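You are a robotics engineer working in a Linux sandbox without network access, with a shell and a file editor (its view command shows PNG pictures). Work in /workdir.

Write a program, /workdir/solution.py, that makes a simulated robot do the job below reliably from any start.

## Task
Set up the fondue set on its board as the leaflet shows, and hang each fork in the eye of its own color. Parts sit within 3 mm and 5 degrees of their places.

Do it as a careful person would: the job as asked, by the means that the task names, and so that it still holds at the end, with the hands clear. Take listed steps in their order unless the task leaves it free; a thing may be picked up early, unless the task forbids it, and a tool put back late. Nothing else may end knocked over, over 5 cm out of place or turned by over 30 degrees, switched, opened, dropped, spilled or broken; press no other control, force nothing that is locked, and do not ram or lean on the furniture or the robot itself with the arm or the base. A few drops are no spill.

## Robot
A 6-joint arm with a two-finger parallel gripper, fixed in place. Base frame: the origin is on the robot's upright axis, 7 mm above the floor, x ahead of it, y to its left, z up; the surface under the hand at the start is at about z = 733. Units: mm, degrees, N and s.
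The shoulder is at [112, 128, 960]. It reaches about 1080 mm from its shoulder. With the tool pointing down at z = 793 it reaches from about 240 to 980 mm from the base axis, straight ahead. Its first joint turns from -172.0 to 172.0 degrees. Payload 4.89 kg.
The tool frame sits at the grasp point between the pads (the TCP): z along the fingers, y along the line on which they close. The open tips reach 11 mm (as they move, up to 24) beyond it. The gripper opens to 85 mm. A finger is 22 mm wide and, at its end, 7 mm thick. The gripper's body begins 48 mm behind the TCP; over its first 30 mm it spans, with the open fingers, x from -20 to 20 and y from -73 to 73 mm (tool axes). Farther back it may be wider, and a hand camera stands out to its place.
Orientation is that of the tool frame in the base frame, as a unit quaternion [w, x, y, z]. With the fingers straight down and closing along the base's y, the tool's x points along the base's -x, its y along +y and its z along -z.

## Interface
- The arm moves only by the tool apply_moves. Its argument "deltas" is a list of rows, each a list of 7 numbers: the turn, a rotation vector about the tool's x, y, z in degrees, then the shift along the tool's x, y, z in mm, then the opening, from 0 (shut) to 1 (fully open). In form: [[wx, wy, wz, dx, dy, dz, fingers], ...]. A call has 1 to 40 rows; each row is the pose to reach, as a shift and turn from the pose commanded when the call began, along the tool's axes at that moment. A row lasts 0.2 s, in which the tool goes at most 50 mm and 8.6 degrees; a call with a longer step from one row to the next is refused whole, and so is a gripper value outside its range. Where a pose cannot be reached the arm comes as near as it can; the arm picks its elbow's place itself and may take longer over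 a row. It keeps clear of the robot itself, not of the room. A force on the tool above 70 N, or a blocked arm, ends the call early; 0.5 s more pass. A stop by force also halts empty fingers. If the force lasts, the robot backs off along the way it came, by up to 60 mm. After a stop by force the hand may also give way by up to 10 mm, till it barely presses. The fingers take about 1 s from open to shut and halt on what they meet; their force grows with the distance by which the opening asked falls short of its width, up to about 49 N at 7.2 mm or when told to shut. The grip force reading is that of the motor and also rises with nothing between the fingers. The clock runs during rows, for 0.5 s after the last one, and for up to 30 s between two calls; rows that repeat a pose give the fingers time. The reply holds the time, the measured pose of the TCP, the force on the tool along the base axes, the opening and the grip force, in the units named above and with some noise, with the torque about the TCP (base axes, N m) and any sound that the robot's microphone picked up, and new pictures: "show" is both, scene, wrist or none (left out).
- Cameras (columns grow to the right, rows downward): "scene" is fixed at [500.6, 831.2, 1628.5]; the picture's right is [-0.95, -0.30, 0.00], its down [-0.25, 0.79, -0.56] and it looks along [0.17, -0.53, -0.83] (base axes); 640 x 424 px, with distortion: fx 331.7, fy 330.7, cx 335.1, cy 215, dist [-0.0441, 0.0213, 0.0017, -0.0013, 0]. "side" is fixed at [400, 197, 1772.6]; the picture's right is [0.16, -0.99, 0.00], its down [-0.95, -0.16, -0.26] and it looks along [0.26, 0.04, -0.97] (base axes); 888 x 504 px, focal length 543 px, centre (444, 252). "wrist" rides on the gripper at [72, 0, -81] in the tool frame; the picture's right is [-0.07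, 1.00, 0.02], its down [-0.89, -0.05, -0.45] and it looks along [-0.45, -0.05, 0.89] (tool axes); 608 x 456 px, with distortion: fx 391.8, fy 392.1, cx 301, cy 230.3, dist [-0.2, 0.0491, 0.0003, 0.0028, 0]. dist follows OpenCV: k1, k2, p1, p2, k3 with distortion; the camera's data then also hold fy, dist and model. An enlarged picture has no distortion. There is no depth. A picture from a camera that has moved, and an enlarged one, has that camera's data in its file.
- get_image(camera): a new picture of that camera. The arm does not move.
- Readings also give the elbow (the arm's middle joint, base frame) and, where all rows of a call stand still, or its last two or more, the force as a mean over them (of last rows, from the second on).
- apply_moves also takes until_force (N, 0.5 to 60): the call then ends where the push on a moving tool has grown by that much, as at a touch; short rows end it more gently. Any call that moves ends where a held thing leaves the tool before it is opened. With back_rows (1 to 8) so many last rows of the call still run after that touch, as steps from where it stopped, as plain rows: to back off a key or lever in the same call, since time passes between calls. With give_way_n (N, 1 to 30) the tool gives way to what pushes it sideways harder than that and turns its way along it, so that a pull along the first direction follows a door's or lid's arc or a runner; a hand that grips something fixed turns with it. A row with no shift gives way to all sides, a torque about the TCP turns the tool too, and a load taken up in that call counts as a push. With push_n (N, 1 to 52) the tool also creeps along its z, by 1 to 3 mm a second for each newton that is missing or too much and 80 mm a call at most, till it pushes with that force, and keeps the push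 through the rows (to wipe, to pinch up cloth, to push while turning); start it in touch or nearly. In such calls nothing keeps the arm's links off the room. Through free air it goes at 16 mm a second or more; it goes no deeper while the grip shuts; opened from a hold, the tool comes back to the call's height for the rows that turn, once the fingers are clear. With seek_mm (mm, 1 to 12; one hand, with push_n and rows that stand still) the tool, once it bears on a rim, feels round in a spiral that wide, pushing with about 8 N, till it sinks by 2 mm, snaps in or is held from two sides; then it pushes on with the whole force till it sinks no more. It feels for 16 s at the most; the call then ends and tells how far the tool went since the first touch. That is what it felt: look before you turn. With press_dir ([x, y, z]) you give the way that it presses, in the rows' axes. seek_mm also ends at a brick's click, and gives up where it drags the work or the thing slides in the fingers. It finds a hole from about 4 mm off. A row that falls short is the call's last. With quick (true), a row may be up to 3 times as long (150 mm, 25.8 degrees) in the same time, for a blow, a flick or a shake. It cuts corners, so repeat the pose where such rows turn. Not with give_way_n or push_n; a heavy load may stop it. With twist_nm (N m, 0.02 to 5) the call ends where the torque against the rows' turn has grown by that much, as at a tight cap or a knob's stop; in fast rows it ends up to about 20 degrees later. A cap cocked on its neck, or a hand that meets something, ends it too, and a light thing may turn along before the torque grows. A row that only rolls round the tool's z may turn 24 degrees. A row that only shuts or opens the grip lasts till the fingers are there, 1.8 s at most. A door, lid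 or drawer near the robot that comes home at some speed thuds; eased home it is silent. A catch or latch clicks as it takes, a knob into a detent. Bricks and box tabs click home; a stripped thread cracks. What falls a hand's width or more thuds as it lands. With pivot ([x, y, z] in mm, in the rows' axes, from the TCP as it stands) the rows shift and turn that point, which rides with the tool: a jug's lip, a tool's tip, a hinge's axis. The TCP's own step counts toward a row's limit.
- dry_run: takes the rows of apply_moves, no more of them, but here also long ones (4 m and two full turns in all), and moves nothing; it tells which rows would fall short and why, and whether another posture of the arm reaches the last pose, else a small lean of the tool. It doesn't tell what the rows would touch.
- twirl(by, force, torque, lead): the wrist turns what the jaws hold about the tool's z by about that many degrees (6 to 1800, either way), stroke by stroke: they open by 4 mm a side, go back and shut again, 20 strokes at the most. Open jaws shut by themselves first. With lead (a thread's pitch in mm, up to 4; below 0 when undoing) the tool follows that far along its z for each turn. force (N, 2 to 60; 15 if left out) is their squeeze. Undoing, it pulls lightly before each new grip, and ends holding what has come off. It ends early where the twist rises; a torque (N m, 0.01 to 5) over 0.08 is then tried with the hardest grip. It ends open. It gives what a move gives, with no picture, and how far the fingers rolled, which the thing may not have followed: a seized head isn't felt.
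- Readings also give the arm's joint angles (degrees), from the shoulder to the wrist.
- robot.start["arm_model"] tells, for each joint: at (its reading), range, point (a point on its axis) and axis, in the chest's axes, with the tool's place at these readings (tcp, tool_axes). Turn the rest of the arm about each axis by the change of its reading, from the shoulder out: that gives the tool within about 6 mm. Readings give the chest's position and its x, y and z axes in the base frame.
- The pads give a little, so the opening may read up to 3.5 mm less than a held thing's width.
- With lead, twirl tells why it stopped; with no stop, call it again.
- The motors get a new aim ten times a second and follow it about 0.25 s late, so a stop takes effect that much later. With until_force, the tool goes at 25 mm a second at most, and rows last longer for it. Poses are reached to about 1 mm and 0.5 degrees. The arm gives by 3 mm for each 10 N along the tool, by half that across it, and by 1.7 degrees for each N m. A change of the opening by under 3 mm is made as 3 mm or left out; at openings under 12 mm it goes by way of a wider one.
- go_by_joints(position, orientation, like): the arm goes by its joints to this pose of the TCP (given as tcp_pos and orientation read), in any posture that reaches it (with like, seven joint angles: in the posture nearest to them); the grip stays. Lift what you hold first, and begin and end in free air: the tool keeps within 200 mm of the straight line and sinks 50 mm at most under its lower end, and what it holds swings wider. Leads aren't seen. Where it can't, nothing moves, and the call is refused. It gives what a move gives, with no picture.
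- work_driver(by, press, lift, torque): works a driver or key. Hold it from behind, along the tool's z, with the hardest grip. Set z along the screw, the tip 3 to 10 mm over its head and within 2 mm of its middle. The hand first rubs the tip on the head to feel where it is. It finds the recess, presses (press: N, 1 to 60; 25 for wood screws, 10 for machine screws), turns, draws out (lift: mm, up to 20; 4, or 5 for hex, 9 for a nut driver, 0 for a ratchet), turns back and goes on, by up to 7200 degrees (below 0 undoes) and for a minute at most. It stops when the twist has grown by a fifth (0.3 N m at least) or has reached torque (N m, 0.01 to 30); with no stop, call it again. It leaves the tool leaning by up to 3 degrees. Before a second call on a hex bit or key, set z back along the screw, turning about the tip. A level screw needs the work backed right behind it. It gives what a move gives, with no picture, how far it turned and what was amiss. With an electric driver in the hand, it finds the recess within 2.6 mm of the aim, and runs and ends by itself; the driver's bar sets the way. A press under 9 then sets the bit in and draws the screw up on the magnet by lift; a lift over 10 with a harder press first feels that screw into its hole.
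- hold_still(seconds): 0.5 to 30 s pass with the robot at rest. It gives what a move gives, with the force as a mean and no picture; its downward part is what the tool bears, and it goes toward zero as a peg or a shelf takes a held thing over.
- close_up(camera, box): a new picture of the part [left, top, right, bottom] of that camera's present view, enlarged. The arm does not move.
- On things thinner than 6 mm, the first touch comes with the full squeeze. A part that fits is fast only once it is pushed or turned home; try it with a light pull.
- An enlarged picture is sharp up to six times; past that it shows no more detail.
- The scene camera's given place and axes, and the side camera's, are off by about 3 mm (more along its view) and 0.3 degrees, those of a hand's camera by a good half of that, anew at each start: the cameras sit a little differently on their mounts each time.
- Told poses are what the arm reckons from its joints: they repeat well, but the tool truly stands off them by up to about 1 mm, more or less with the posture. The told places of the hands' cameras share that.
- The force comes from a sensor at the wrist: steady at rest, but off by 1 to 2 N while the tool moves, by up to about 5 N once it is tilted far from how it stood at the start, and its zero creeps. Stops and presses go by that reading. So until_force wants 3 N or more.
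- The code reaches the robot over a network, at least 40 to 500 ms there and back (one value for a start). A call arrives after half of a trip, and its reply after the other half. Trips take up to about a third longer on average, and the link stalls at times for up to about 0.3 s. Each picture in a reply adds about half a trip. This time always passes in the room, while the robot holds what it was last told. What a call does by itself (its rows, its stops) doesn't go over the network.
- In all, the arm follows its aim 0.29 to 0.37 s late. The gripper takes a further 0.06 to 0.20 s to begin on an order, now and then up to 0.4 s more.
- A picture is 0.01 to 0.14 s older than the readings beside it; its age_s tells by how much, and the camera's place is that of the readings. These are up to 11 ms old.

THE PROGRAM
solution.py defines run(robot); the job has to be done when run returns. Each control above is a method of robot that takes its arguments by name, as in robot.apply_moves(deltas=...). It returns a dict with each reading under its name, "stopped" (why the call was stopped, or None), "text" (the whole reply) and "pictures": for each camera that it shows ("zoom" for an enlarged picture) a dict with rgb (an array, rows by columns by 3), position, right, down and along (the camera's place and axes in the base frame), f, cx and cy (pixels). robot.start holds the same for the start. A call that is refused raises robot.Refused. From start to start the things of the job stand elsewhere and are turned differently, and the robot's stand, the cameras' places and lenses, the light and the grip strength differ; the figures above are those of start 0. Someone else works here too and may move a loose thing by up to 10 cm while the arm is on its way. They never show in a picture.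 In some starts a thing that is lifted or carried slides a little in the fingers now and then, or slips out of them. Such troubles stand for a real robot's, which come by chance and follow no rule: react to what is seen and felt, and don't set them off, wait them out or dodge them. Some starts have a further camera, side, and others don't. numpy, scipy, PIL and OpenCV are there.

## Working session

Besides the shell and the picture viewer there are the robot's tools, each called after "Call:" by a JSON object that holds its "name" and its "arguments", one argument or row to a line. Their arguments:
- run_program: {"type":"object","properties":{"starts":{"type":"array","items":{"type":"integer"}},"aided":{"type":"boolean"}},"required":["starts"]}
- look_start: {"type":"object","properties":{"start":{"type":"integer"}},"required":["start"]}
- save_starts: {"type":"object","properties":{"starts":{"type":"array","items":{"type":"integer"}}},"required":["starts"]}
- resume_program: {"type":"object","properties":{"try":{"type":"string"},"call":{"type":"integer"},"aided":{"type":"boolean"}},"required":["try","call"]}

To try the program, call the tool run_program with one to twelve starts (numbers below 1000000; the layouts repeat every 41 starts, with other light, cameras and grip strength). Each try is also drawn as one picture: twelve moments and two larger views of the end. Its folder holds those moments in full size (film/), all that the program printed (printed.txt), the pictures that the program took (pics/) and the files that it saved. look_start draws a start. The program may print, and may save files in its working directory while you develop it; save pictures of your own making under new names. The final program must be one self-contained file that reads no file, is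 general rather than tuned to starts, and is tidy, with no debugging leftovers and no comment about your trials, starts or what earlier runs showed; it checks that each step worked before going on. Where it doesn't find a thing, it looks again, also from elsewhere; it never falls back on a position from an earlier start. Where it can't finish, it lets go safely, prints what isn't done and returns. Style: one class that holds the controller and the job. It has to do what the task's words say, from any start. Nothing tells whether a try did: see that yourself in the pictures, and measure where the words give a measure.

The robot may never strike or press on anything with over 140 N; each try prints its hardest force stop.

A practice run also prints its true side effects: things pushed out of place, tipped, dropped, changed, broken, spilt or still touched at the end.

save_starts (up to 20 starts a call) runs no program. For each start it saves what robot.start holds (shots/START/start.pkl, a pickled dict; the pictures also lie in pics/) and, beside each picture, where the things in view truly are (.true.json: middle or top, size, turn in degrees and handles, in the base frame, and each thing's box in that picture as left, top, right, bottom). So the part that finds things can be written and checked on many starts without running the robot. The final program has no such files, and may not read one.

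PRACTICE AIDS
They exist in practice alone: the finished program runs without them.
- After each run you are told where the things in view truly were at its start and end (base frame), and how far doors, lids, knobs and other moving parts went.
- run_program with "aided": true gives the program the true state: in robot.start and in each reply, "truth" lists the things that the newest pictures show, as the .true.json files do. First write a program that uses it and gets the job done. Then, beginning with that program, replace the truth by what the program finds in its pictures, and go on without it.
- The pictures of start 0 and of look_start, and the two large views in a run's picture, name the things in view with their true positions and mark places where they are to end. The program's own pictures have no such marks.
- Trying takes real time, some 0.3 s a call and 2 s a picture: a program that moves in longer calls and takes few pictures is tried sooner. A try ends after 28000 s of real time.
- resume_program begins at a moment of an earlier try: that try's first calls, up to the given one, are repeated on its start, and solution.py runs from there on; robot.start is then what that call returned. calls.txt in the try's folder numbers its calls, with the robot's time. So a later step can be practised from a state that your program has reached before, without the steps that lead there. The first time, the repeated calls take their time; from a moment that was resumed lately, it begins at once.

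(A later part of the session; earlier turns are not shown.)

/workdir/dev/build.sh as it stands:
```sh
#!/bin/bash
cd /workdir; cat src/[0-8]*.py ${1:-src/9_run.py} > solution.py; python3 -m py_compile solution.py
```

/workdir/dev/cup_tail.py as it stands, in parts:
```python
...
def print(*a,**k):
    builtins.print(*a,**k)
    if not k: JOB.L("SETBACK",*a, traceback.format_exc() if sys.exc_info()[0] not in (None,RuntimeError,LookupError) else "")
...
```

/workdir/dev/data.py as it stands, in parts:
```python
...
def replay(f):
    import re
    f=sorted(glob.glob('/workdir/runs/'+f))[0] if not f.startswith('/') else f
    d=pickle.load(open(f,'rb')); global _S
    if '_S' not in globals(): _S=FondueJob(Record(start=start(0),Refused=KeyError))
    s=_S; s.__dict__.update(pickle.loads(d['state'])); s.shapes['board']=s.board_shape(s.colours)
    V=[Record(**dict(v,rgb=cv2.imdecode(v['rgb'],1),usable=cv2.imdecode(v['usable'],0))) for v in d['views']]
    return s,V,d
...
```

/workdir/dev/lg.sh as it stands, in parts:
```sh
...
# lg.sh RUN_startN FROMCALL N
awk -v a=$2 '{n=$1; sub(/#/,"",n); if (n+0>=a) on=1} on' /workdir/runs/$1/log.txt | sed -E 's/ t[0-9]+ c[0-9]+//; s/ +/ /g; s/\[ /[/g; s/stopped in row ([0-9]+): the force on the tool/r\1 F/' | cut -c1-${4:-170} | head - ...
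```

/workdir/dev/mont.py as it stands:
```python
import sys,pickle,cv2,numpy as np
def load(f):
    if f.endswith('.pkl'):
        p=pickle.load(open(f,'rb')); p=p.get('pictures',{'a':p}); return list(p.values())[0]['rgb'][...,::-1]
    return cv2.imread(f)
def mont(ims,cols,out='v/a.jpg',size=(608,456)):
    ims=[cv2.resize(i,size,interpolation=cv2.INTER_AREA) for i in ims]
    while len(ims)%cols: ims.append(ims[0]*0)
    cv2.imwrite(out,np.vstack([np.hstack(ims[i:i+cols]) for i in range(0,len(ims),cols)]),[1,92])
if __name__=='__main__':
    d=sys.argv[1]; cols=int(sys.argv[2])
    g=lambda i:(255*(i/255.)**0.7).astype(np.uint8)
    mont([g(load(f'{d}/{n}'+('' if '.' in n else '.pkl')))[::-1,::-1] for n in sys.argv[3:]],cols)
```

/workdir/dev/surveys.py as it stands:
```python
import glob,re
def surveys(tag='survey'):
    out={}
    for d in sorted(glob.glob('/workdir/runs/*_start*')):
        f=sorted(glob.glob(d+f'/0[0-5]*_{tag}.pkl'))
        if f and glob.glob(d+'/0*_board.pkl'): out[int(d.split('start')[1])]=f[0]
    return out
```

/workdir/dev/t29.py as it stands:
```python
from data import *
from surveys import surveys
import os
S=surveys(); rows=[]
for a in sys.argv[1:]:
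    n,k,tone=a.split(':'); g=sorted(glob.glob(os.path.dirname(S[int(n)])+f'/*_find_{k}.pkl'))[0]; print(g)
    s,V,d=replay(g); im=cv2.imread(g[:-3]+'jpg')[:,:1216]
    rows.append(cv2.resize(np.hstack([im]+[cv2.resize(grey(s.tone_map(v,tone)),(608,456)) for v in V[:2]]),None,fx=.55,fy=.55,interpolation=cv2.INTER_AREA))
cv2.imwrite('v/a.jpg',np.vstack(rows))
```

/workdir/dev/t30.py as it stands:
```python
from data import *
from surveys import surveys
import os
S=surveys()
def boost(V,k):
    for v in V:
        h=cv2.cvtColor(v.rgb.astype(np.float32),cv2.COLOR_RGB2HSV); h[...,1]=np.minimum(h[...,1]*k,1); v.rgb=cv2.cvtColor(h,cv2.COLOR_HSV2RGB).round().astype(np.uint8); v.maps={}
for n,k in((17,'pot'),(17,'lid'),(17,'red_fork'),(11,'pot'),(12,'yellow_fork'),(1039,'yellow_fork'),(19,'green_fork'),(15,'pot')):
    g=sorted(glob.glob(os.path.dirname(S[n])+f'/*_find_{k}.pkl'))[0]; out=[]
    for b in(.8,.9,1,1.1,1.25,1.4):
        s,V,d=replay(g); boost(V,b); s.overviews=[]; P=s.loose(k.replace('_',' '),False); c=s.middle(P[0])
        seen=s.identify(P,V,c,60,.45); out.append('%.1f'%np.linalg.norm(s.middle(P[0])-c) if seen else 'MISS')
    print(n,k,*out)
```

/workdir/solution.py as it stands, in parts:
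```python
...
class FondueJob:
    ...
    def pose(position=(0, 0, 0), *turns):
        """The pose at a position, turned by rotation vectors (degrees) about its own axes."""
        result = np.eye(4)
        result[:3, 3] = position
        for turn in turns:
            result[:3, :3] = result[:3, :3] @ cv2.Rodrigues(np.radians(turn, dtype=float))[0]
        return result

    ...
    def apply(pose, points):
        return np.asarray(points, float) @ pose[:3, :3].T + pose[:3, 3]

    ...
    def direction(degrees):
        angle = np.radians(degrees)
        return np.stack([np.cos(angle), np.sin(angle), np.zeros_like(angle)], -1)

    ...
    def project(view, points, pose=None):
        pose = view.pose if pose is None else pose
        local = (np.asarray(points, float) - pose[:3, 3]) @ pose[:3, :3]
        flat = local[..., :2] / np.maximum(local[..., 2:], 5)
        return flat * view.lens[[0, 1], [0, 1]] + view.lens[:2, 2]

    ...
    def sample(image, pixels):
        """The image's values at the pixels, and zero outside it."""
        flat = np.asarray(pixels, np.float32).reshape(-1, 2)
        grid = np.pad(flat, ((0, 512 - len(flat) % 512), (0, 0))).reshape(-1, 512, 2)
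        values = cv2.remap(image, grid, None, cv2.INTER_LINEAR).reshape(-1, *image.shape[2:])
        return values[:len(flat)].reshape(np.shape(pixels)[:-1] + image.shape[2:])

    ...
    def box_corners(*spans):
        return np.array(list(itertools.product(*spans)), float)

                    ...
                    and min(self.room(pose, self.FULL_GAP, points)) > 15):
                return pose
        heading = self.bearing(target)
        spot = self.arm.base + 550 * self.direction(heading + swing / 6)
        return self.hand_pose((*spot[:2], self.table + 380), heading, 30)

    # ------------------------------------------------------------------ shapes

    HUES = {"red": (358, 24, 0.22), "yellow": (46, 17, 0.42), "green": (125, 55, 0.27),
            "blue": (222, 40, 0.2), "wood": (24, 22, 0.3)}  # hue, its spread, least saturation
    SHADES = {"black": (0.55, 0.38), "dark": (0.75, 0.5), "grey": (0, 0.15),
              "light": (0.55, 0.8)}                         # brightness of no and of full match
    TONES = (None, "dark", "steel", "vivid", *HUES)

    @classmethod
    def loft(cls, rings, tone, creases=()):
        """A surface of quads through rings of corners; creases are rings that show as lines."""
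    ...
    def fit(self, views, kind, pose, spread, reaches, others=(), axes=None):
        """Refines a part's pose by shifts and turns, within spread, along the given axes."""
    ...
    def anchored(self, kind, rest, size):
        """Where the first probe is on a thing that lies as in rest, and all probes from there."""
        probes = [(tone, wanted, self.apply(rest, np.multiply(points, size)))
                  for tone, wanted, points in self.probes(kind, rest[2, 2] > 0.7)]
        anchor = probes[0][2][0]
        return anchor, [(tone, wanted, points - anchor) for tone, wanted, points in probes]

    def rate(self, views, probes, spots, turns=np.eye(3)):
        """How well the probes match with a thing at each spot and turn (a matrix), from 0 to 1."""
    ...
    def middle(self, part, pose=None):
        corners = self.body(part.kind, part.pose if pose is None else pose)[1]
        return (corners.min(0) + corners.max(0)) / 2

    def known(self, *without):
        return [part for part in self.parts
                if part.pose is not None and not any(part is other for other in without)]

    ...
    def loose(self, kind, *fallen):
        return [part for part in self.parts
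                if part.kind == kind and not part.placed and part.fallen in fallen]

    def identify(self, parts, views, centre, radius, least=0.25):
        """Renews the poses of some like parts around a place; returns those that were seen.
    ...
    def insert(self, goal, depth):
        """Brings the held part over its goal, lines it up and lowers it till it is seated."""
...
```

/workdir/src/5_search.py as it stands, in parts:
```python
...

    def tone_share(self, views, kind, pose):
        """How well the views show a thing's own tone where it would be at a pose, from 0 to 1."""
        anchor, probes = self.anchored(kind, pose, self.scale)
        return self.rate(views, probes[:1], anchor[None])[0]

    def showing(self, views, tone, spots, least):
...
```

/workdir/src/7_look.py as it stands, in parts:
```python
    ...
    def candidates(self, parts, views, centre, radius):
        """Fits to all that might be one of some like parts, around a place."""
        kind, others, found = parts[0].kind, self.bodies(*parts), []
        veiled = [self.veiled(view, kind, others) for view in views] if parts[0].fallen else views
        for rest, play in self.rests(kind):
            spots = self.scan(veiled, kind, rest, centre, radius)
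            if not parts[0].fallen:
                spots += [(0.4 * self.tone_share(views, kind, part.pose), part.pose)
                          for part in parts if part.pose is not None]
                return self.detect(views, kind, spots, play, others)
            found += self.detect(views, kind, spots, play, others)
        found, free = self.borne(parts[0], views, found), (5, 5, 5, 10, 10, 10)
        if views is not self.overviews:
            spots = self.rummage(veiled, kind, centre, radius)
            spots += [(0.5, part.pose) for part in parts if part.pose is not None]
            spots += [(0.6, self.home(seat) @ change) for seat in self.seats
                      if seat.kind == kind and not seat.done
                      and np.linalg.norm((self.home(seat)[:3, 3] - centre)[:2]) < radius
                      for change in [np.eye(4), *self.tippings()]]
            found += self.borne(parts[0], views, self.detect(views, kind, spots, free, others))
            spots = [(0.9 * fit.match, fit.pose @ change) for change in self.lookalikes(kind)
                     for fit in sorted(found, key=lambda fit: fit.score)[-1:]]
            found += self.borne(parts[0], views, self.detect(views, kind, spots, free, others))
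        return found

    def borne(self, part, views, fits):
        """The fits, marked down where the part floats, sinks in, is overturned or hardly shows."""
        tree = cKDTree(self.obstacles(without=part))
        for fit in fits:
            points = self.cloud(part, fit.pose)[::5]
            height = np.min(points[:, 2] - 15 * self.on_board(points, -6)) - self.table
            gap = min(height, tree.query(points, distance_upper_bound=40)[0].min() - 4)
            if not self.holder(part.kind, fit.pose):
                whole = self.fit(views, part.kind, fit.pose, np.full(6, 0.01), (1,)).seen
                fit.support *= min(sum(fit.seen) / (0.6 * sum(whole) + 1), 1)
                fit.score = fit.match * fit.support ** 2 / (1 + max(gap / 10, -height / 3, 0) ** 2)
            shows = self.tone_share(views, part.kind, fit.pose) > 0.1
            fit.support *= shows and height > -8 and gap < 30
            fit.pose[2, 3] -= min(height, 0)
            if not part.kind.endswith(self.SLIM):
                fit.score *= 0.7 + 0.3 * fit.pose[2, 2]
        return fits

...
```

```bash
cd /workdir && export OMP_NUM_THREADS=1 OPENBLAS_NUM_THREADS=1 && python3 - <<'EOF'
import sys; sys.path.insert(0,'dev'); from ed import *
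sub('7','''                spots += [(0.4 * self.tone_share(views, kind, part.pose), part.pose)
                          for part in parts if part.pose is not None]
''','''                spots += [(0.4, part.pose) for part in parts
                          if part.pose is not None and self.tone_shows(views, kind, part.pose)]
''')
sub('7','''            shows = self.tone_share(views, part.kind, fit.pose) > 0.1
            fit.support *= shows and height > -8 and gap < 30
''','''            fit.support *= height > -8 and gap < 30 and self.tone_shows(views, part.kind, fit.pose)
''')
sub('5','''    def tone_share(self, views, kind, pose):
        """How well the views show a thing's own tone where it would be at a pose, from 0 to 1."""
        anchor, probes = self.anchored(kind, pose, self.scale)
        return self.rate(views, probes[:1], anchor[None])[0]
''','''    def tone_shows(self, views, kind, pose):
        """Whether the views show some of a thing's own tone where it would be at a pose."""
        anchor, probes = self.anchored(kind, pose, self.scale)
        return self.rate(views, probes[:1], anchor[None])[0] > 0.1
''')
EOF
dev/build.sh dev/off_tail.py; python3 dev/t30.py; python3 dev/t29.py 19:green_fork:green 28:green_fork:green 1037:green_fork:green 1039:yellow_fork:yellow
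cat > dev/t31.py <<'EOF'
from data import *
import collections
C={'cup':(0,0,14),'cover':(0,0,8.7),'ring':(0,0,8),'pot':(32,0,31.5),'lid':(0,0,19.5),'leg':(0,0,40)}
N=0
for g in sorted(glob.glob('/workdir/runs/02[34]_*/*_find_*.pkl')+glob.glob('/workdir/runs/039_*/*_find_*.pkl'))[int(sys.argv[1])::2]:
    s,V,d=replay(g); kind=d['kind']; s.overviews=[]; P=s.loose(kind,False); K=[p for p in P if p.pose is not None]
    if not K or s.loose(kind,True) or len(V)>=16: continue
    p=min(K,key=lambda p:np.hypot(*p.pose[:2,3])); leg=kind=='leg'; N+=1
    T=[np.array(t['centre']) for t in d['truth'] if t['name'].replace('fondue ','').endswith(kind)]
    err=lambda P:min(np.linalg.norm(s.apply(P,np.array(C.get(kind,(0,0,-18)))*s.scale)-t) for t in T)
    before=err(p.pose); seen=s.identify(P,V[:2],s.middle(p),90 if leg else 60,.58 if leg else .45); E=[round(float(err(q.pose)),1) for q in seen]
    if not E or max(E)>3.5 or before>8: print(g[14:],'before %.0f'%before,E,flush=True)
print(N)
EOF
(timeout 500 python3 dev/t31.py 0 & timeout 500 python3 dev/t31.py 1 & wait); cp dev/sol_039.py solution.py
```

```text
17 pot 1.3 1.0 0.9 0.9 1.4 1.4
17 lid 0.1 0.0 0.0 0.0 0.0 0.0
17 red_fork 1.8 1.8 1.6 1.7 1.8 1.8
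11 pot 0.8 0.8 0.8 0.8 0.7 0.7
12 yellow_fork 6.0 5.9 0.7 0.7 0.7 0.7
1039 yellow_fork 0.3 0.3 0.3 0.2 0.2 0.2
19 green_fork 0.4 0.3 0.3 0.3 0.4 0.4
15 pot 1.6 1.5 1.6 1.6 1.7 1.7
/workdir/runs/020_start19/306_find_green_fork.pkl
/workdir/runs/025_start28/658_find_green_fork.pkl
/workdir/runs/039_start1037/295_find_green_fork.pkl
/workdir/runs/039_start1039/347_find_yellow_fork.pkl
023_start12/319_find_yellow_fork.pkl before 6 [6.3]
023_start30/212_find_pot.pkl before 69 [2.1]
023_start33/088_find_cover.pkl before 75 []
024_start11/033_find_cup.pkl before 11 [1.8]
024_start34/090_find_cover.pkl before 89 []
024_start37/219_find_pot.pkl before 50 [1.6]
024_start39/205_find_ring.pkl before 67 []
039_start1039/203_find_ring.pkl before 50 []
171
172
```

View /workdir/v/a.jpg

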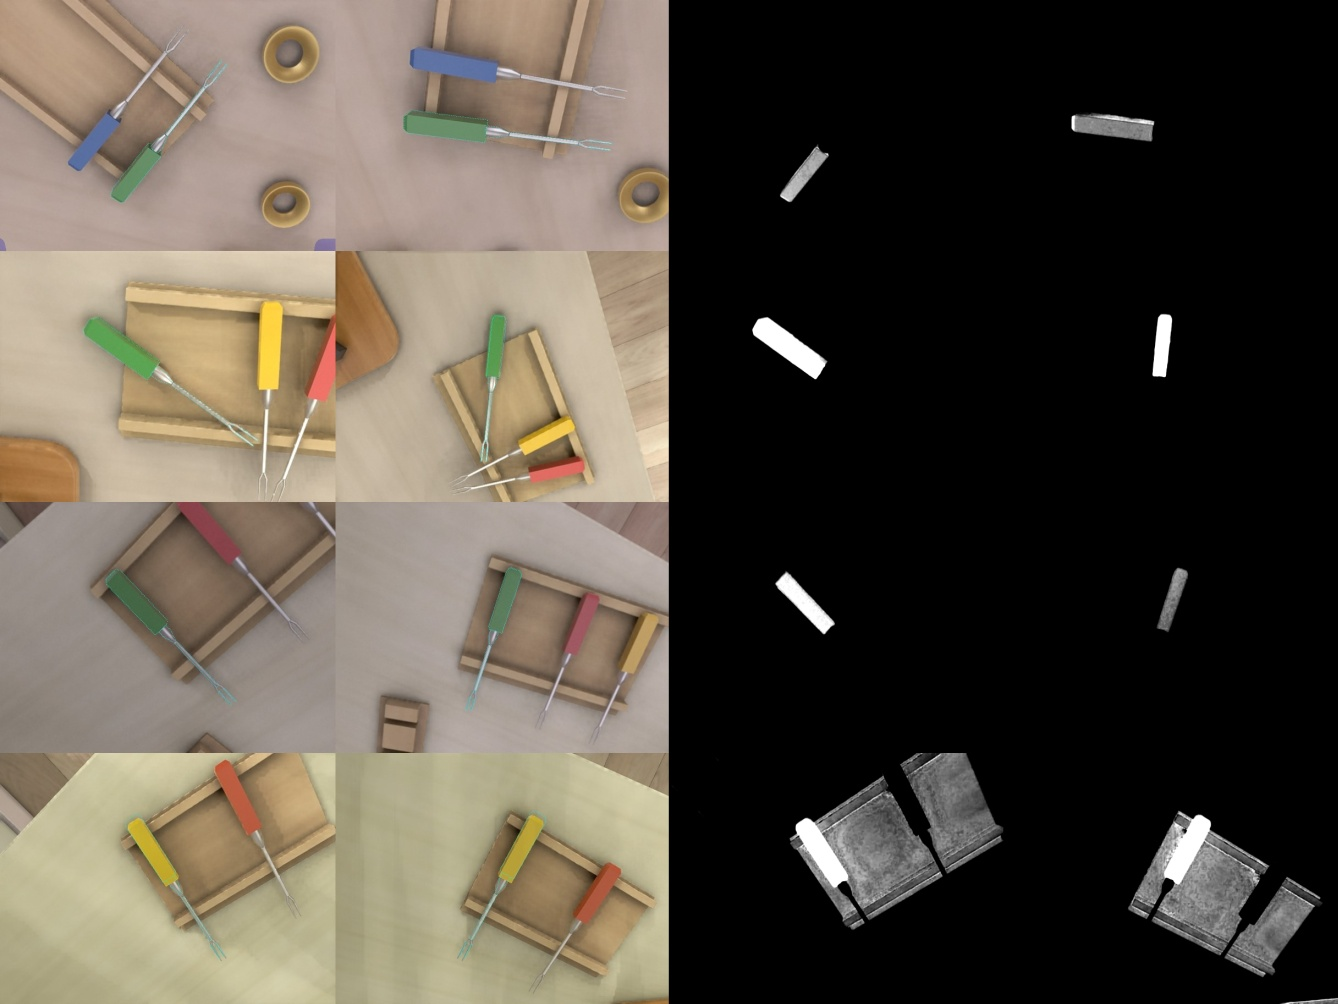

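```bash
cd /workdir && export OMP_NUM_THREADS=1 OPENBLAS_NUM_THREADS=1 && dev/build.sh dev/off_tail.py; cat > dev/t32.py <<'EOF'
from data import *
from surveys import surveys
import collections
R=collections.defaultdict(list)
def hs(s,V,P):
    c=np.concatenate([s.sample(v.rgb.astype(np.float32),px)[s.sample(v.usable,px)>0] for v in V for px in [s.project(v,P)]])
    if not len(c): return None
    return cv2.cvtColor(np.median(c,0)[None,None].astype(np.float32),cv2.COLOR_RGB2HSV)[0,0,:2]
for n,f in surveys('explore').items():
    s,V,d=replay(f); V=[v for v in V if v.camera=='wrist']
    for p in s.known():
        if 'fork' in p.kind:
            R[p.kind].append((n,hs(s,V,s.apply(p.pose,np.outer((12,20,28,36,44),Z)))))
            if 'yellow' in p.kind: R['rest'].append((n,hs(s,V,s.apply(p.pose,s.box_corners((-15,15),(0,),(-20,0,20))))))
        if p.kind=='lid': R['lid'].append((n,hs(s,V,s.apply(p.pose,40*s.direction(np.arange(0,360,30))+13*Z))))
    R['table'].append((n,hs(s,V,s.apply(s.board,170*s.direction(np.arange(0,360,10))))))
    R['board'].append((n,hs(s,V,s.apply(s.board,s.box_corners((10,-105,50),(0,-70,70),(16,))))))
for k,v in R.items():
    a=np.array([x for n,x in v if x is not None]); a[:,0]=(a[:,0]+60)%360-60
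    print(k,len(a),'hue',np.sort(a[:,0])[[0,1,2,-3,-2,-1]].round(),'m %.0f sd %.1f'%(a[:,0].mean(),a[:,0].std()),'sat',np.sort(a[:,1])[[0,1,2,-3,-2,-1]],'m %.2f sd %.2f'%(a[:,1].mean(),a[:,1].std()))
print([(n,*map(float,x.round(2).astype(float).round(2))) for n,x in R['table'] if 55<x[0]<300])
EOF
python3 dev/t32.py; cp dev/sol_039.py solution.py
```

```text
lid 50 hue [-7. -5. -5. 11. 11. 11.] m 4 sd 4.0 sat [0.41 0.48 0.51 0.72 0.73 0.74] m 0.60 sd 0.07
blue fork 50 hue [212. 213. 213. 225. 226. 226.] m 219 sd 3.6 sat [0.5  0.5  0.51 0.67 0.68 0.7 ] m 0.59 sd 0.05
green fork 50 hue [102. 105. 107. 134. 137. 140.] m 119 sd 7.7 sat [0.39 0.39 0.4  0.56 0.57 0.6 ] m 0.48 sd 0.05
yellow fork 50 hue [34. 37. 38. 51. 52. 56.] m 45 sd 4.2 sat [0.61 0.63 0.66 0.87 0.88 0.9 ] m 0.76 sd 0.07
rest 50 hue [22. 24. 25. 46. 49. 52.] m 34 sd 6.5 sat [0.25 0.27 0.29 0.51 0.53 0.54] m 0.42 sd 0.07
red fork 49 hue [-7. -7. -6. 10. 12. 12.] m 3 sd 5.0 sat [0.56 0.61 0.61 0.8  0.82 0.82] m 0.69 sd 0.06
table 50 hue [ 3.  7. 19. 67. 67. 71.] m 39 sd 13.9 sat [0.05 0.08 0.11 0.36 0.37 0.39] m 0.22 sd 0.08
board 50 hue [16. 18. 19. 35. 36. 37.] m 28 sd 4.9 sat [0.4  0.42 0.44 0.66 0.67 0.69] m 0.55 sd 0.06
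[(1, 70.83, 0.21), (10, 65.07, 0.17), (7, 66.58, 0.2), (31, 66.63, 0.24), (1034, 59.29, 0.08), (1038, 57.01, 0.31)]
```

```bash
cd /workdir && export OMP_NUM_THREADS=1 OPENBLAS_NUM_THREADS=1 && python3 - <<'EOF'
import sys; sys.path.insert(0,'dev'); from ed import *
sub('3','''"yellow": (46, 17, 0.42), "green": (125, 55, 0.27),''','''"yellow": (45, 17, 0.44), "green": (122, 48, 0.22),''')
EOF
dev/build.sh dev/off_tail.py; python3 dev/t30.py; cp -r src dev/src_040 && dev/build.sh && cp solution.py dev/sol_040.py && dev/build.sh dev/log_tail.py
```

```text
17 pot 1.3 1.0 0.9 0.9 1.4 1.4
17 lid 0.1 0.0 0.0 0.0 0.0 0.0
17 red_fork 1.8 1.8 1.6 1.7 1.8 1.8
11 pot 0.8 0.8 0.8 0.8 0.7 0.7
12 yellow_fork 6.0 5.9 0.6 0.7 0.7 0.7
1039 yellow_fork 0.4 0.3 0.3 0.2 0.2 0.2
19 green_fork 0.3 0.4 0.4 0.4 0.4 0.4
15 pot 1.6 1.5 1.6 1.6 1.7 1.7
```

Call:
{"name": "run_program", "arguments": {
  "starts": [1043,1044,1045,1046,1047,1048,1049,1050,1051,1052],
  "aided": true
}}

```text
start 1043: the program ran to its end; ended at 1038 s after 395 calls; force stops 0; side effects: none; picture: runs/040_start1043/film.png
truly, at the start (base frame, mm): fondue board middle [545.0, -355.0, 800.0], turned -130.0 degrees; burner cup middle [482.0, -148.0, 757.0], turned -67.0 degrees; burner cover middle [344.0, -335.0, 751.0], turned 25.0 degrees; stand leg middle [345.0, -686.0, 787.0], turned 37.0 degrees; stand leg middle [378.0, -711.0, 787.0], turned -145.0 degrees; stand leg middle [392.0, -750.0, 787.0], turned 36.0 degrees; stand ring middle [456.0, -563.0, 751.0], turned -158.0 degrees; fondue pot middle [638.0, -29.0, 774.0], turned -155.0 degrees; pot lid middle [274.0, -469.0, 762.0], turned 123.0 degrees; green fondue fork middle [854.0, -189.0, 764.0], turned -38.0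 degrees; red fondue fork middle [775.0, -151.0, 764.0], turned -15.0 degrees; blue fondue fork middle [823.0, -169.0, 764.0], turned -34.0 degrees; yellow fondue fork middle [735.0, -132.0, 764.0], turned -26.0 degrees; fondue leaflet middle [791.0, -506.0, 872.0], turned -126.0 degrees
truly, at the end (base frame, mm): fondue board middle [545.0, -355.0, 800.0], turned -130.0 degrees; burner cup middle [570.0, -325.0, 772.0], turned -67.0 degrees; burner cover middle [571.0, -325.0, 788.0], turned 54.0 degrees; stand leg middle [610.0, -358.0, 798.0], turned -40.0 degrees; stand leg middle [579.0, -274.0, 798.0], turned -100.0 degrees; stand leg middle [523.0, -343.0, 798.0], turned 20.0 degrees; stand ring middle [571.0, -325.0, 838.0], turned -113.0 degrees; fondue pot middle [582.0, -296.0, 870.0], turned -110.0 degrees; pot lid middle [570.0, -325.0, 912.0], turned 168.0 degrees; green fondue fork middle [497.0, -441.0, 841.0], turned 50.0 degrees; red fondue fork middle [442.0, -395.0, 841.0], turned 50.0 degrees; blue fondue fork middle [524.0, -464.0, 841.0], turned 50.0 degrees; yellow fondue fork middle [469.0, -418.0, 841.0], turned 50.0 degrees
The fondue set is set up.

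start 1044: the program ran to its end; ended at 827 s after 402 calls; force stops 0; side effects: none; picture: runs/040_start1044/film.png
truly, at the start (base frame, mm): fondue board middle [779.0, 151.0, 796.0], turned 94.0 degrees; burner cup middle [623.0, 323.0, 753.0], turned -51.0 degrees; burner cover middle [560.0, 159.0, 748.0], turned 89.0 degrees; stand leg middle [753.0, -241.0, 783.0], turned -58.0 degrees; stand leg middle [785.0, -219.0, 783.0], turned 124.0 degrees; stand leg middle [818.0, -196.0, 783.0], turned 124.0 degrees; stand ring middle [813.0, -57.0, 747.0], turned -102.0 degrees; fondue pot middle [814.0, 464.0, 770.0], turned 24.0 degrees; pot lid middle [620.0, -112.0, 758.0], turned -165.0 degrees; green fondue fork middle [688.0, 574.0, 759.0], turned 67.0 degrees; red fondue fork middle [636.0, 493.0, 759.0], turned 62.0 degrees; blue fondue fork middle [668.0, 537.0, 759.0], turned 65.0 degrees; yellow fondue fork middle [618.0, 439.0, 759.0], turned 59.0 degrees
truly, at the end (base frame, mm): fondue board middle [778.0, 151.0, 796.0], turned 94.0 degrees; burner cup middle [781.0, 111.0, 769.0], turned -66.0 degrees; burner cover middle [781.0, 111.0, 784.0], turned 82.0 degrees; stand leg middle [731.0, 109.0, 794.0], turned 4.0 degrees; stand leg middle [809.0, 69.0, 794.0], turned 124.0 degrees; stand leg middle [803.0, 157.0, 794.0], turned 64.0 degrees; stand ring middle [782.0, 112.0, 833.0], turned -102.0 degrees; fondue pot middle [794.0, 83.0, 865.0], turned 114.0 degrees; pot lid middle [781.0, 112.0, 907.0], turned -135.0 degrees; green fondue fork middle [754.0, 245.0, 836.0], turned 94.0 degrees; red fondue fork middle [825.0, 250.0, 836.0], turned 94.0 degrees; blue fondue fork middle [720.0, 243.0, 836.0],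 turned 94.0 degrees; yellow fondue fork middle [789.0, 247.0, 836.0], turned 94.0 degrees
The fondue set is set up.

start 1045: the program ran to its end; ended at 1023 s after 433 calls; force stops 0; side effects: none; picture: runs/040_start1045/film.png
truly, at the start (base frame, mm): fondue board middle [815.0, 237.0, 799.0], turned 109.0 degrees; burner cup middle [662.0, 163.0, 757.0], turned 116.0 degrees; burner cover middle [578.0, 425.0, 752.0], turned -110.0 degrees; stand leg middle [799.0, -73.0, 787.0], turned -92.0 degrees; stand leg middle [837.0, -75.0, 787.0], turned 87.0 degrees; stand leg middle [875.0, -77.0, 787.0], turned 87.0 degrees; stand ring middle [860.0, 53.0, 752.0], turned -106.0 degrees; fondue pot middle [640.0, 616.0, 774.0], turned -155.0 degrees; pot lid middle [888.0, 555.0, 763.0], turned -20.0 degrees; green fondue fork middle [650.0, -29.0, 765.0], turned -88.0 degrees; red fondue fork middle [673.0, 60.0, 765.0], turned -93.0 degrees; blue fondue fork middle [683.0, -61.0, 765.0], turned -69.0 degrees; yellow fondue fork middle [655.0, 16.0, 765.0], turned -71.0 degrees; fork rest middle [655.0, -13.0, 754.0], turned -84.0 degrees
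truly, at the end (base frame, mm): fondue board middle [852.0, 281.0, 799.0], turned 107.0 degrees; burner cup middle [864.0, 245.0, 773.0], turned 160.0 degrees; burner cover middle [864.0, 244.0, 788.0], turned -110.0 degrees; stand leg middle [817.0, 230.0, 797.0], turned -162.0 degrees; stand leg middle [900.0, 211.0, 797.0], turned 137.0 degrees; stand leg middle [874.0, 293.0, 797.0], turned 78.0 degrees; stand ring middle [864.0, 244.0, 835.0], turned -75.0 degrees; fondue pot middle [884.0, 220.0, 866.0], turned 128.0 degrees; pot lid middle [864.0, 245.0, 907.0], turned -50.0 degrees; green fondue fork middle [808.0, 365.0, 838.0], turned 108.0 degrees; red fondue fork middle [873.0, 385.0, 838.0], turned 107.0 degrees; blue fondue fork middle [775.0, 354.0, 838.0], turned 107.0 degrees; yellow fondue fork middle [841.0, 375.0, 838.0], turned 108.0 degrees; fork rest middle [655.0, -13.0, 754.0], turned -84.0 degrees
cup: the board is no longer where it was
The fondue set is set up.

start 1046: the program ran to its end; ended at 1059 s after 423 calls; force stops 0; side effects: none; picture: runs/040_start1046/film.png
truly, at the start (base frame, mm): fondue board middle [785.0, 179.0, 796.0], turned -102.0 degrees; burner cup middle [595.0, 140.0, 753.0], turned 109.0 degrees; burner cover middle [627.0, 308.0, 748.0], turned -170.0 degrees; stand leg middle [782.0, -207.0, 783.0], turned 96.0 degrees; stand leg middle [821.0, -203.0, 783.0], turned 96.0 degrees; stand leg middle [860.0, -198.0, 783.0], turned 96.0 degrees; stand ring middle [804.0, -87.0, 747.0], turned -76.0 degrees; fondue pot middle [630.0, 511.0, 770.0], turned 67.0 degrees; pot lid middle [824.0, 435.0, 758.0], turned -78.0 degrees; green fondue fork middle [651.0, -160.0, 758.0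], turned -91.0 degrees; red fondue fork middle [653.0, -75.0, 758.0], turned -86.0 degrees; blue fondue fork middle [652.0, -118.0, 758.0], turned -91.0 degrees; yellow fondue fork middle [654.0, -33.0, 758.0], turned -91.0 degrees; fork rest middle [632.0, -96.0, 748.0], turned -91.0 degrees
truly, at the end (base frame, mm): fondue board middle [785.0, 179.0, 796.0], turned -102.0 degrees; burner cup middle [793.0, 218.0, 768.0], turned 90.0 degrees; burner cover middle [794.0, 217.0, 784.0], turned -170.0 degrees; stand leg middle [843.0, 207.0, 794.0], turned 168.0 degrees; stand leg middle [778.0, 266.0, 794.0], turned 108.0 degrees; stand leg middle [759.0, 180.0, 794.0], turned 48.0 degrees; stand ring middle [793.0, 217.0, 833.0], turned -76.0 degrees; fondue pot middle [789.0, 248.0, 865.0], turned -81.0 degrees; pot lid middle [793.0, 217.0, 906.0], turned -78.0 degrees; green fondue fork middle [783.0, 82.0, 836.0], turned 78.0 degrees; red fondue fork middle [714.0, 97.0, 836.0], turned 78.0 degrees; blue fondue fork middle [817.0, 75.0, 836.0], turned 78.0 degrees; yellow fondue fork middle [747.0, 90.0, 836.0], turned 78.0 degrees
ring: the fingers did not close on it
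The fondue set is set up.

start 1047: the program ran to its end; ended at 865 s after 391 calls; force stops 0; side effects: none; picture: runs/040_start1047/film.png
truly, at the start (base frame, mm): fondue board middle [763.0, 295.0, 800.0], turned -91.0 degrees; burner cup middle [582.0, 160.0, 757.0], turned 40.0 degrees; burner cover middle [596.0, 394.0, 751.0], turned 175.0 degrees; stand leg middle [833.0, -51.0, 787.0], turned 82.0 degrees; stand leg middle [872.0, -57.0, 787.0], turned 82.0 degrees; stand leg middle [912.0, -62.0, 787.0], turned 82.0 degrees; stand ring middle [850.0, 69.0, 751.0], turned -107.0 degrees; fondue pot middle [862.0, 654.0, 774.0], turned -87.0 degrees; pot lid middle [630.0, 627.0, 762.0], turned 17.0 degrees; green fondue fork middle [684.0, -50.0, 763.0], turned -81.0 degrees; red fondue fork middle [685.0, 37.0, 763.0], turned -85.0 degrees; blue fondue fork middle [686.0, -15.0, 763.0], turned -89.0 degrees; yellow fondue fork middle [684.0, -114.0, 763.0], turned -94.0 degrees
truly, at the end (base frame, mm): fondue board middle [763.0, 295.0, 800.0], turned -91.0 degrees; burner cup middle [764.0, 335.0, 773.0], turned 40.0 degrees; burner cover middle [764.0, 335.0, 788.0], turned 175.0 degrees; stand leg middle [815.0, 334.0, 798.0], turned 179.0 degrees; stand leg middle [739.0, 380.0, 798.0], turned 119.0 degrees; stand leg middle [737.0, 291.0, 798.0], turned 59.0 degrees; stand ring middle [764.0, 335.0, 838.0], turned -76.0 degrees; fondue pot middle [754.0, 366.0, 870.0], turned -71.0 degrees; pot lid middle [764.0, 335.0, 913.0], turned -12.0 degrees; green fondue fork middle [779.0, 198.0, 841.0], turned 89.0 degrees; red fondue fork middle [708.0, 199.0, 841.0], turned 89.0 degrees; blue fondue fork middle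 [815.0, 198.0, 841.0], turned 89.0 degrees; yellow fondue fork middle [743.0, 198.0, 841.0], turned 89.0 degrees
The fondue set is set up.

start 1048: the program ran to its end; ended at 1198 s after 510 calls; force stops 0; side effects: none; picture: runs/040_start1048/film.png
truly, at the start (base frame, mm): fondue board middle [850.0, 319.0, 791.0], turned 17.0 degrees; burner cup middle [596.0, 368.0, 750.0], turned 27.0 degrees; burner cover middle [678.0, 180.0, 745.0], turned -83.0 degrees; stand leg middle [859.0, -42.0, 779.0], turned 65.0 degrees; stand leg middle [893.0, -59.0, 779.0], turned 64.0 degrees; stand leg middle [926.0, -75.0, 779.0], turned 64.0 degrees; stand ring middle [888.0, 78.0, 744.0], turned 60.0 degrees; fondue pot middle [727.0, 557.0, 766.0], turned -50.0 degrees; pot lid middle [933.0, 499.0, 755.0], turned 104.0 degrees; green fondue fork middle [677.0, 103.0, 757.0], turned -107.0 degrees; red fondue fork middle [660.0, 20.0, 757.0], turned -107.0 degrees; blue fondue fork middle [649.0, -26.0, 757.0], turned -107.0 degrees; yellow fondue fork middle [673.0, 68.0, 757.0], turned -100.0 degrees
truly, at the end (base frame, mm): fondue board middle [850.0, 318.0, 791.0], turned 17.0 degrees; burner cup middle [815.0, 308.0, 765.0], turned 12.0 degrees; burner cover middle [815.0, 309.0, 779.0], turned -38.0 degrees; stand leg middle [801.0, 354.0, 789.0], turned 107.0 degrees; stand leg middle [781.0, 273.0, 789.0], turned 47.0 degrees; stand leg middle [861.0, 297.0, 789.0], turned 167.0 degrees; stand ring middle [814.0, 308.0, 826.0], turned 90.0 degrees; fondue pot middle [791.0, 289.0, 856.0], turned 37.0 degrees; pot lid middle [815.0, 308.0, 896.0], turned 105.0 degrees; green fondue fork middle [932.0, 360.0, 829.0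], turned -163.0 degrees; red fondue fork middle [951.0, 297.0, 829.0], turned -163.0 degrees; blue fondue fork middle [922.0, 393.0, 829.0], turned 17.0 degrees; yellow fondue fork middle [941.0, 329.0, 829.0], turned -163.0 degrees; fork rest middle [650.0, 50.0, 746.0], turned -100.0 degrees
ring: the fingers did not close on it
green fork: it has slipped out of the fingers
The fondue set is set up.

start 1049: the program ran to its end; ended at 1277 s after 485 calls; force stops 0; side effects: none; picture: runs/040_start1049/film.png
truly, at the start (base frame, mm): fondue board middle [656.0, 196.0, 786.0], turned -88.0 degrees; burner cup middle [519.0, 280.0, 745.0], turned 25.0 degrees; burner cover middle [519.0, 147.0, 740.0], turned 34.0 degrees; stand leg middle [774.0, -192.0, 774.0], turned 81.0 degrees; stand leg middle [810.0, -198.0, 774.0], turned 81.0 degrees; stand leg middle [847.0, -204.0, 774.0], turned 81.0 degrees; stand ring middle [813.0, -88.0, 740.0], turned -159.0 degrees; fondue pot middle [587.0, 482.0, 761.0], turned -91.0 degrees; pot lid middle [564.0, -73.0, 750.0], turned 39.0 degrees; green fondue fork middle [708.0, 523.0, 751.0], turned 160.0 degrees; red fondue fork middle [782.0, 508.0, 751.0], turned 168.0 degrees; blue fondue fork middle [824.0, 499.0, 751.0], turned 179.0 degrees; yellow fondue fork middle [732.0, 518.0, 751.0], turned 155.0 degrees; leg rack middle [810.0, -198.0, 742.0], turned -9.0 degrees
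truly, at the end (base frame, mm): fondue board middle [656.0, 196.0, 786.0], turned -88.0 degrees; burner cup middle [655.0, 233.0, 760.0], turned 27.0 degrees; burner cover middle [654.0, 232.0, 774.0], turned 34.0 degrees; stand leg middle [703.0, 235.0, 784.0], turned 2.0 degrees; stand leg middle [629.0, 274.0, 784.0], turned 122.0 degrees; stand leg middle [632.0, 191.0, 784.0], turned 62.0 degrees; stand ring middle [655.0, 233.0, 821.0], turned -129.0 degrees; fondue pot middle [644.0, 260.0, 851.0], turned -68.0 degrees; pot lid middle [655.0, 233.0, 891.0], turned 69.0 degrees; green fondue fork middle [676.0, 106.0, 824.0], turned 92.0 degrees; red fondue fork middle [610.0, 103.0, 824.0], turned 92.0 degrees; blue fondue fork middle [710.0, 107.0, 824.0], turned 92.0 degrees; yellow fondue fork middle [643.0, 104.0, 824.0], turned 92.0 degrees
cup: the fingers met something on their way down
The fondue set is set up.

start 1050: the program ran to its end; ended at 1307 s after 499 calls; force stops 0; side effects: none; picture: runs/040_start1050/film.png
truly, at the start (base frame, mm): fondue board middle [870.0, 254.0, 803.0], turned -92.0 degrees; burner cup middle [683.0, 263.0, 760.0], turned 2.0 degrees; burner cover middle [692.0, 154.0, 755.0], turned 113.0 degrees; stand leg middle [899.0, -79.0, 790.0], turned 89.0 degrees; stand leg middle [938.0, -80.0, 790.0], turned -90.0 degrees; stand leg middle [977.0, -81.0, 790.0], turned 89.0 degrees; stand ring middle [807.0, -210.0, 754.0], turned -105.0 degrees; fondue pot middle [671.0, 574.0, 777.0], turned -179.0 degrees; pot lid middle [917.0, 512.0, 765.0], turned -55.0 degrees; green fondue fork middle [795.0, 26.0, 766.0], turned -100.0 degrees; red fondue fork middle [790.0, -12.0, 766.0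], turned -98.0 degrees; blue fondue fork middle [777.0, -72.0, 766.0], turned -103.0 degrees; yellow fondue fork middle [803.0, 71.0, 766.0], turned -100.0 degrees; fork rest middle [772.0, 6.0, 755.0], turned -100.0 degrees
truly, at the end (base frame, mm): fondue board middle [870.0, 254.0, 803.0], turned -92.0 degrees; burner cup middle [871.0, 292.0, 775.0], turned 3.0 degrees; burner cover middle [872.0, 292.0, 791.0], turned 113.0 degrees; stand leg middle [921.0, 291.0, 801.0], turned 178.0 degrees; stand leg middle [847.0, 337.0, 801.0], turned -62.0 degrees; stand leg middle [845.0, 250.0, 801.0], turned 58.0 degrees; stand ring middle [871.0, 292.0, 839.0], turned -29.0 degrees; fondue pot middle [862.0, 321.0, 871.0], turned -72.0 degrees; pot lid middle [872.0, 293.0, 912.0], turned -40.0 degrees; green fondue fork middle [885.0, 158.0, 842.0], turned 89.0 degrees; red fondue fork middle [815.0, 160.0, 842.0], turned 88.0 degrees; blue fondue fork middle [920.0, 157.0, 842.0], turned 88.0 degrees; yellow fondue fork middle [850.0, 160.0, 842.0], turned 89.0 degrees
The fondue set is set up.

start 1051: the program ran to its end; ended at 1111 s after 472 calls; force stops 0; side effects: none; picture: runs/040_start1051/film.png
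truly, at the start (base frame, mm): fondue board middle [827.0, 209.0, 788.0], turned 14.0 degrees; burner cup middle [640.0, 322.0, 746.0], turned 84.0 degrees; burner cover middle [930.0, 371.0, 742.0], turned 105.0 degrees; stand leg middle [852.0, -72.0, 776.0], turned 67.0 degrees; stand leg middle [886.0, -87.0, 776.0], turned 67.0 degrees; stand leg middle [921.0, -102.0, 776.0], turned 67.0 degrees; stand ring middle [850.0, 55.0, 741.0], turned 85.0 degrees; fondue pot middle [895.0, 500.0, 763.0], turned -6.0 degrees; pot lid middle [715.0, 537.0, 752.0], turned 29.0 degrees; green fondue fork middle [707.0, -44.0, 753.0], turned -87.0 degrees; red fondue fork middle [705.0, 3.0, 753.0], turned -103.0 degrees; blue fondue fork middle [703.0, 51.0, 753.0], turned -94.0 degrees; yellow fondue fork middle [711.0, -83.0, 753.0], turned -96.0 degrees; fork rest middle [688.0, -21.0, 742.0], turned -87.0 degrees; leg rack middle [886.0, -87.0, 744.0], turned -23.0 degrees
truly, at the end (base frame, mm): fondue board middle [827.0, 209.0, 788.0], turned 14.0 degrees; burner cup middle [790.0, 199.0, 762.0], turned 54.0 degrees; burner cover middle [790.0, 199.0, 776.0], turned 105.0 degrees; stand leg middle [755.0, 166.0, 786.0], turned 44.0 degrees; stand leg middle [838.0, 186.0, 786.0], turned 164.0 degrees; stand leg middle [778.0, 247.0, 786.0], turned 104.0 degrees; stand ring middle [791.0, 200.0, 824.0], turned 100.0 degrees; fondue pot middle [766.0, 182.0, 854.0], turned 36.0 degrees; pot lid middle [790.0, 199.0, 894.0], turned -1.0 degrees; green fondue fork middle [912.0, 247.0, 826.0], turned -166.0 degrees; red fondue fork middle [928.0, 182.0, 826.0], turned -166.0 degrees; blue fondue fork middle [904.0, 281.0, 826.0], turned 14.0 degrees; yellow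 fondue fork middle [920.0, 215.0, 826.0], turned -166.0 degrees
The fondue set is set up.

start 1052: the program ran to its end; ended at 902 s after 407 calls; force stops 0; side effects: none; picture: runs/040_start1052/film.png
truly, at the start (base frame, mm): fondue board middle [845.0, 318.0, 803.0], turned -111.0 degrees; burner cup middle [652.0, 441.0, 761.0], turned 78.0 degrees; burner cover middle [650.0, 304.0, 756.0], turned 176.0 degrees; stand leg middle [889.0, -98.0, 791.0], turned 81.0 degrees; stand leg middle [927.0, -104.0, 791.0], turned 81.0 degrees; stand leg middle [965.0, -110.0, 791.0], turned 81.0 degrees; stand ring middle [935.0, 91.0, 755.0], turned -85.0 degrees; fondue pot middle [940.0, 524.0, 778.0], turned 120.0 degrees; pot lid middle [681.0, 573.0, 766.0], turned 171.0 degrees; green fondue fork middle [709.0, -88.0, 768.0], turned -80.0 degrees; red fondue fork middle [713.0, -54.0, 768.0], turned -83.0 degrees; blue fondue fork middle [710.0, -16.0, 768.0], turned -88.0 degrees; yellow fondue fork middle [710.0, 37.0, 768.0], turned -87.0 degrees
truly, at the end (base frame, mm): fondue board middle [844.0, 318.0, 803.0], turned -111.0 degrees; burner cup middle [858.0, 354.0, 776.0], turned 168.0 degrees; burner cover middle [858.0, 354.0, 792.0], turned 176.0 degrees; stand leg middle [905.0, 336.0, 801.0], turned 159.0 degrees; stand leg middle [851.0, 403.0, 801.0], turned 99.0 degrees; stand leg middle [819.0, 323.0, 801.0], turned 39.0 degrees; stand ring middle [859.0, 355.0, 840.0], turned -54.0 degrees; fondue pot middle [859.0, 386.0, 871.0], turned -91.0 degrees; pot lid middle [858.0, 354.0, 912.0], turned 156.0 degrees; green fondue fork middle [827.0, 224.0, 843.0], turned 69.0 degrees; red fondue fork middle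 [762.0, 249.0, 843.0], turned 69.0 degrees; blue fondue fork middle [859.0, 212.0, 843.0], turned 69.0 degrees; yellow fondue fork middle [794.0, 237.0, 843.0], turned 69.0 degrees
The fondue set is set up.
```

```bash
cd /workdir && for d in runs/040_* runs/039_*; do grep -H "survey\|SETBACK\|lay aside\|drag\|False" $d/log.txt | grep -v "is set up\|missing \[\].*WRONG \[\]" | sed 's#runs/##; s#/log.txt##' | cut -c1-170; done; cp dev/sol_040.py solution.py; awk 'length>100' solution.py; md5sum solution.py; tail -3 solution.py
```

```text
040_start1045:#46 t109 c35 SETBACK cup: the board is no longer where it was 
040_start1045:#307 t694 c81   examine red fork True False [88, 91, 82, 19, 81, 85, 84, 37] off [-0.1 -0.6  0.1] err[ 0.2 -0.7 -0.8] tilt 0.2/0 yaw 78/78
040_start1046:#178 t434 c60 SETBACK ring: the fingers did not close on it 
040_start1046:#183 t447 c60   track [89] False
040_start1048:#29 t47 c28 survey missing ['leg'] leaflet 0.85 fixed ['side'] scenery 0 WRONG []
040_start1048:#181 t395 c56 SETBACK ring: the fingers did not close on it 
040_start1048:#186 t409 c56   track [87] False
040_start1048:#313 t701 c84   examine blue fork True False [84, 86, 75, 47, 73, 87, 86, 34] off [-0.3  0.1  0.1] err[ 0.   0.4 -0.8] tilt 0.1/0 yaw 45/46
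040_start1048:#349 t794 c98 SETBACK green fork: it has slipped out of the fingers 
040_start1048:#354 t807 c98   track [85] False
040_start1048:#420 t978 c117   examine yellow fork True False [81, 92, 70, 51, 81, 91, 88, 34] off [0.2 0.7 0.1] err[-0.5  0.2 -0.8] tilt 0.1/0 yaw -178/-179
040_start1048:#467 t1092 c125   examine red fork True False [85, 91, 91, 22, 92, 96, 85, 26] off [0.  0.4 0.1] err[ 0.1 -0.1 -0.8] tilt 0.1/0 yaw 167/167
040_start1049:#42 t114 c36 SETBACK cup: the fingers met something on their way down 
040_start1049:#47 t127 c37   track [92] False
040_start1049:#280 t651 c69   lay aside
040_start1049:#326 t794 c96   lay aside
040_start1049:#371 t944 c139   lay aside
040_start1049:#419 t1082 c157   lay aside
040_start1050:#287 t727 c80   examine blue fork True False [85, 90, 89, 45, 66, 91, 79, 37] off [-0.5  0.8  1.2] err[0.6 0.8 1.2] tilt 0.4/0 yaw 119/118
040_start1050:#334 t858 c90   examine green fork True False [79, 91, 85, 40, 73, 82, 78, 33] off [-0.3 -0.   0.1] err[-0.2  0.5  0.1] tilt 0.1/0 yaw 119/119
040_start1050:#381 t990 c97   examine yellow fork True False [77, 95, 81, 27, 85, 85, 37, 56] off [-0.1  0.2  0.2] err[1.2 0.4 0.2] tilt 0.8/0 yaw 164/73
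040_start1050:#403 t1044 c99   examine yellow fork True False [70, 86, 58, 90, 72, 93, 56, 19] off [0.3 0.7 0.2] err[0.6 0.  0.2] tilt 0.5/0 yaw -1/178
040_start1050:#456 t1187 c109   examine red fork True False [83, 95, 82, 31, 89, 93, 94, 37] off [0.2 0.4 0.2] err[ 0.4 -0.1  0.2] tilt 0.1/0 yaw 74/73
040_start1051:#29 t45 c27 survey missing ['leg', 'leg'] leaflet 0.8 fixed ['side'] scenery 0 WRONG []
040_start1051:#272 t593 c64   examine blue fork True False [72, 86, 92, 58, 92, 93, 88, 40] off [-0.2 -0.1  0.2] err[-0.1  0.3  0.3] tilt 0.1/0 yaw 29/29
040_start1051:#291 t637 c79   lay aside
040_start1051:#339 t779 c114   examine green fork True False [83, 93, 89, 45, 85, 87, 85, 38] off [0.3 0.1 0.2] err[-0.5 -0.3  0.3] tilt 0.1/0 yaw 180/179
040_start1051:#384 t893 c126   examine yellow fork True False [84, 93, 70, 41, 74, 96, 80, 41] off [-0.2  0.6  0. ] err[-0.9  0.2  0.1] tilt 0.0/0 yaw 179/179
040_start1051:#432 t1007 c134   examine red fork True False [82, 90, 67, 47, 90, 96, 82, 42] off [-0.1  0.2  0.1] err[0.5 0.  0.2] tilt 0.1/0 yaw 180/179
040_start1052:#226 t469 c61   examine pot True False [69, 75, 63, 77] off [ 0.1  0.2 -0. ] err[ 0.1 -0.8 -0.2] tilt 0.3/0 yaw 14/-166
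039_start1026:#280 t735 c81   examine blue fork True False [83, 88, 85, 34, 71, 73, 66, 45] off [-0.3 -0.4  0.1] err[ 0.1 -0.7  0.6] tilt 0.4/0 yaw 123/123
039_start1026:#328 t873 c90   examine green fork True False [82, 87, 85, 36, 62, 64, 48, 30] off [ 0.2 -0.6 -0.1] err[-0.4 -0.4  0.4] tilt 0.8/0 yaw 123/122
039_start1026:#370 t1004 c99   examine yellow fork True False [80, 95, 86, 27, 85, 77, 64, 47] off [-0.1  0.3  0.1] err[ 0.1 -0.5  0.6] tilt 0.1/0 yaw 78/77
039_start1035:#45 t120 c44 SETBACK cup: the board is no longer where it was 
039_start1035:#48 t128 c45 SETBACK cup: it has slipped out of the fingers 
039_start1035:#80 t218 c64 SETBACK cup: it has slipped out of the fingers 
039_start1037:#335 t693 c80 SETBACK yellow fork: it has slipped out of the fingers 
039_start1037:#340 t704 c80   track [88] False
039_start1037:#387 t829 c97   examine yellow fork True False [51, 66, 91, 45, 78, 89, 86, 23] off [-0.5  0.4  0. ] err[ 0.1 -0.7 -0.1] tilt 0.0/0 yaw -120/58
039_start1038:#29 t45 c28 survey missing ['leg', 'leg'] leaflet 0.87 fixed ['scene', 'side'] scenery 0 WRONG []
039_start1038:#229 t493 c65   examine pot True False [72, 79, 66, 82] off [ 0.3 -0.   0. ] err[ 1.  -0.7 -0.4] tilt 0.4/0 yaw 91/-89
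039_start1039:#178 t416 c55 SETBACK ring: the fingers did not close on it 
039_start1039:#183 t430 c55   track [88] False
039_start1042:#40 t126 c43 SETBACK cup: it has slipped out of the fingers 
039_start1042:#45 t142 c43   track [79] False
039_start1042:#359 t928 c106 SETBACK green fork: it has slipped out of the fingers 
039_start1042:#364 t941 c107   track [83] False
e8290a38cb5a6d87eee313751a219c04  solution.py

def run(robot):
    FondueJob(robot).run()
```

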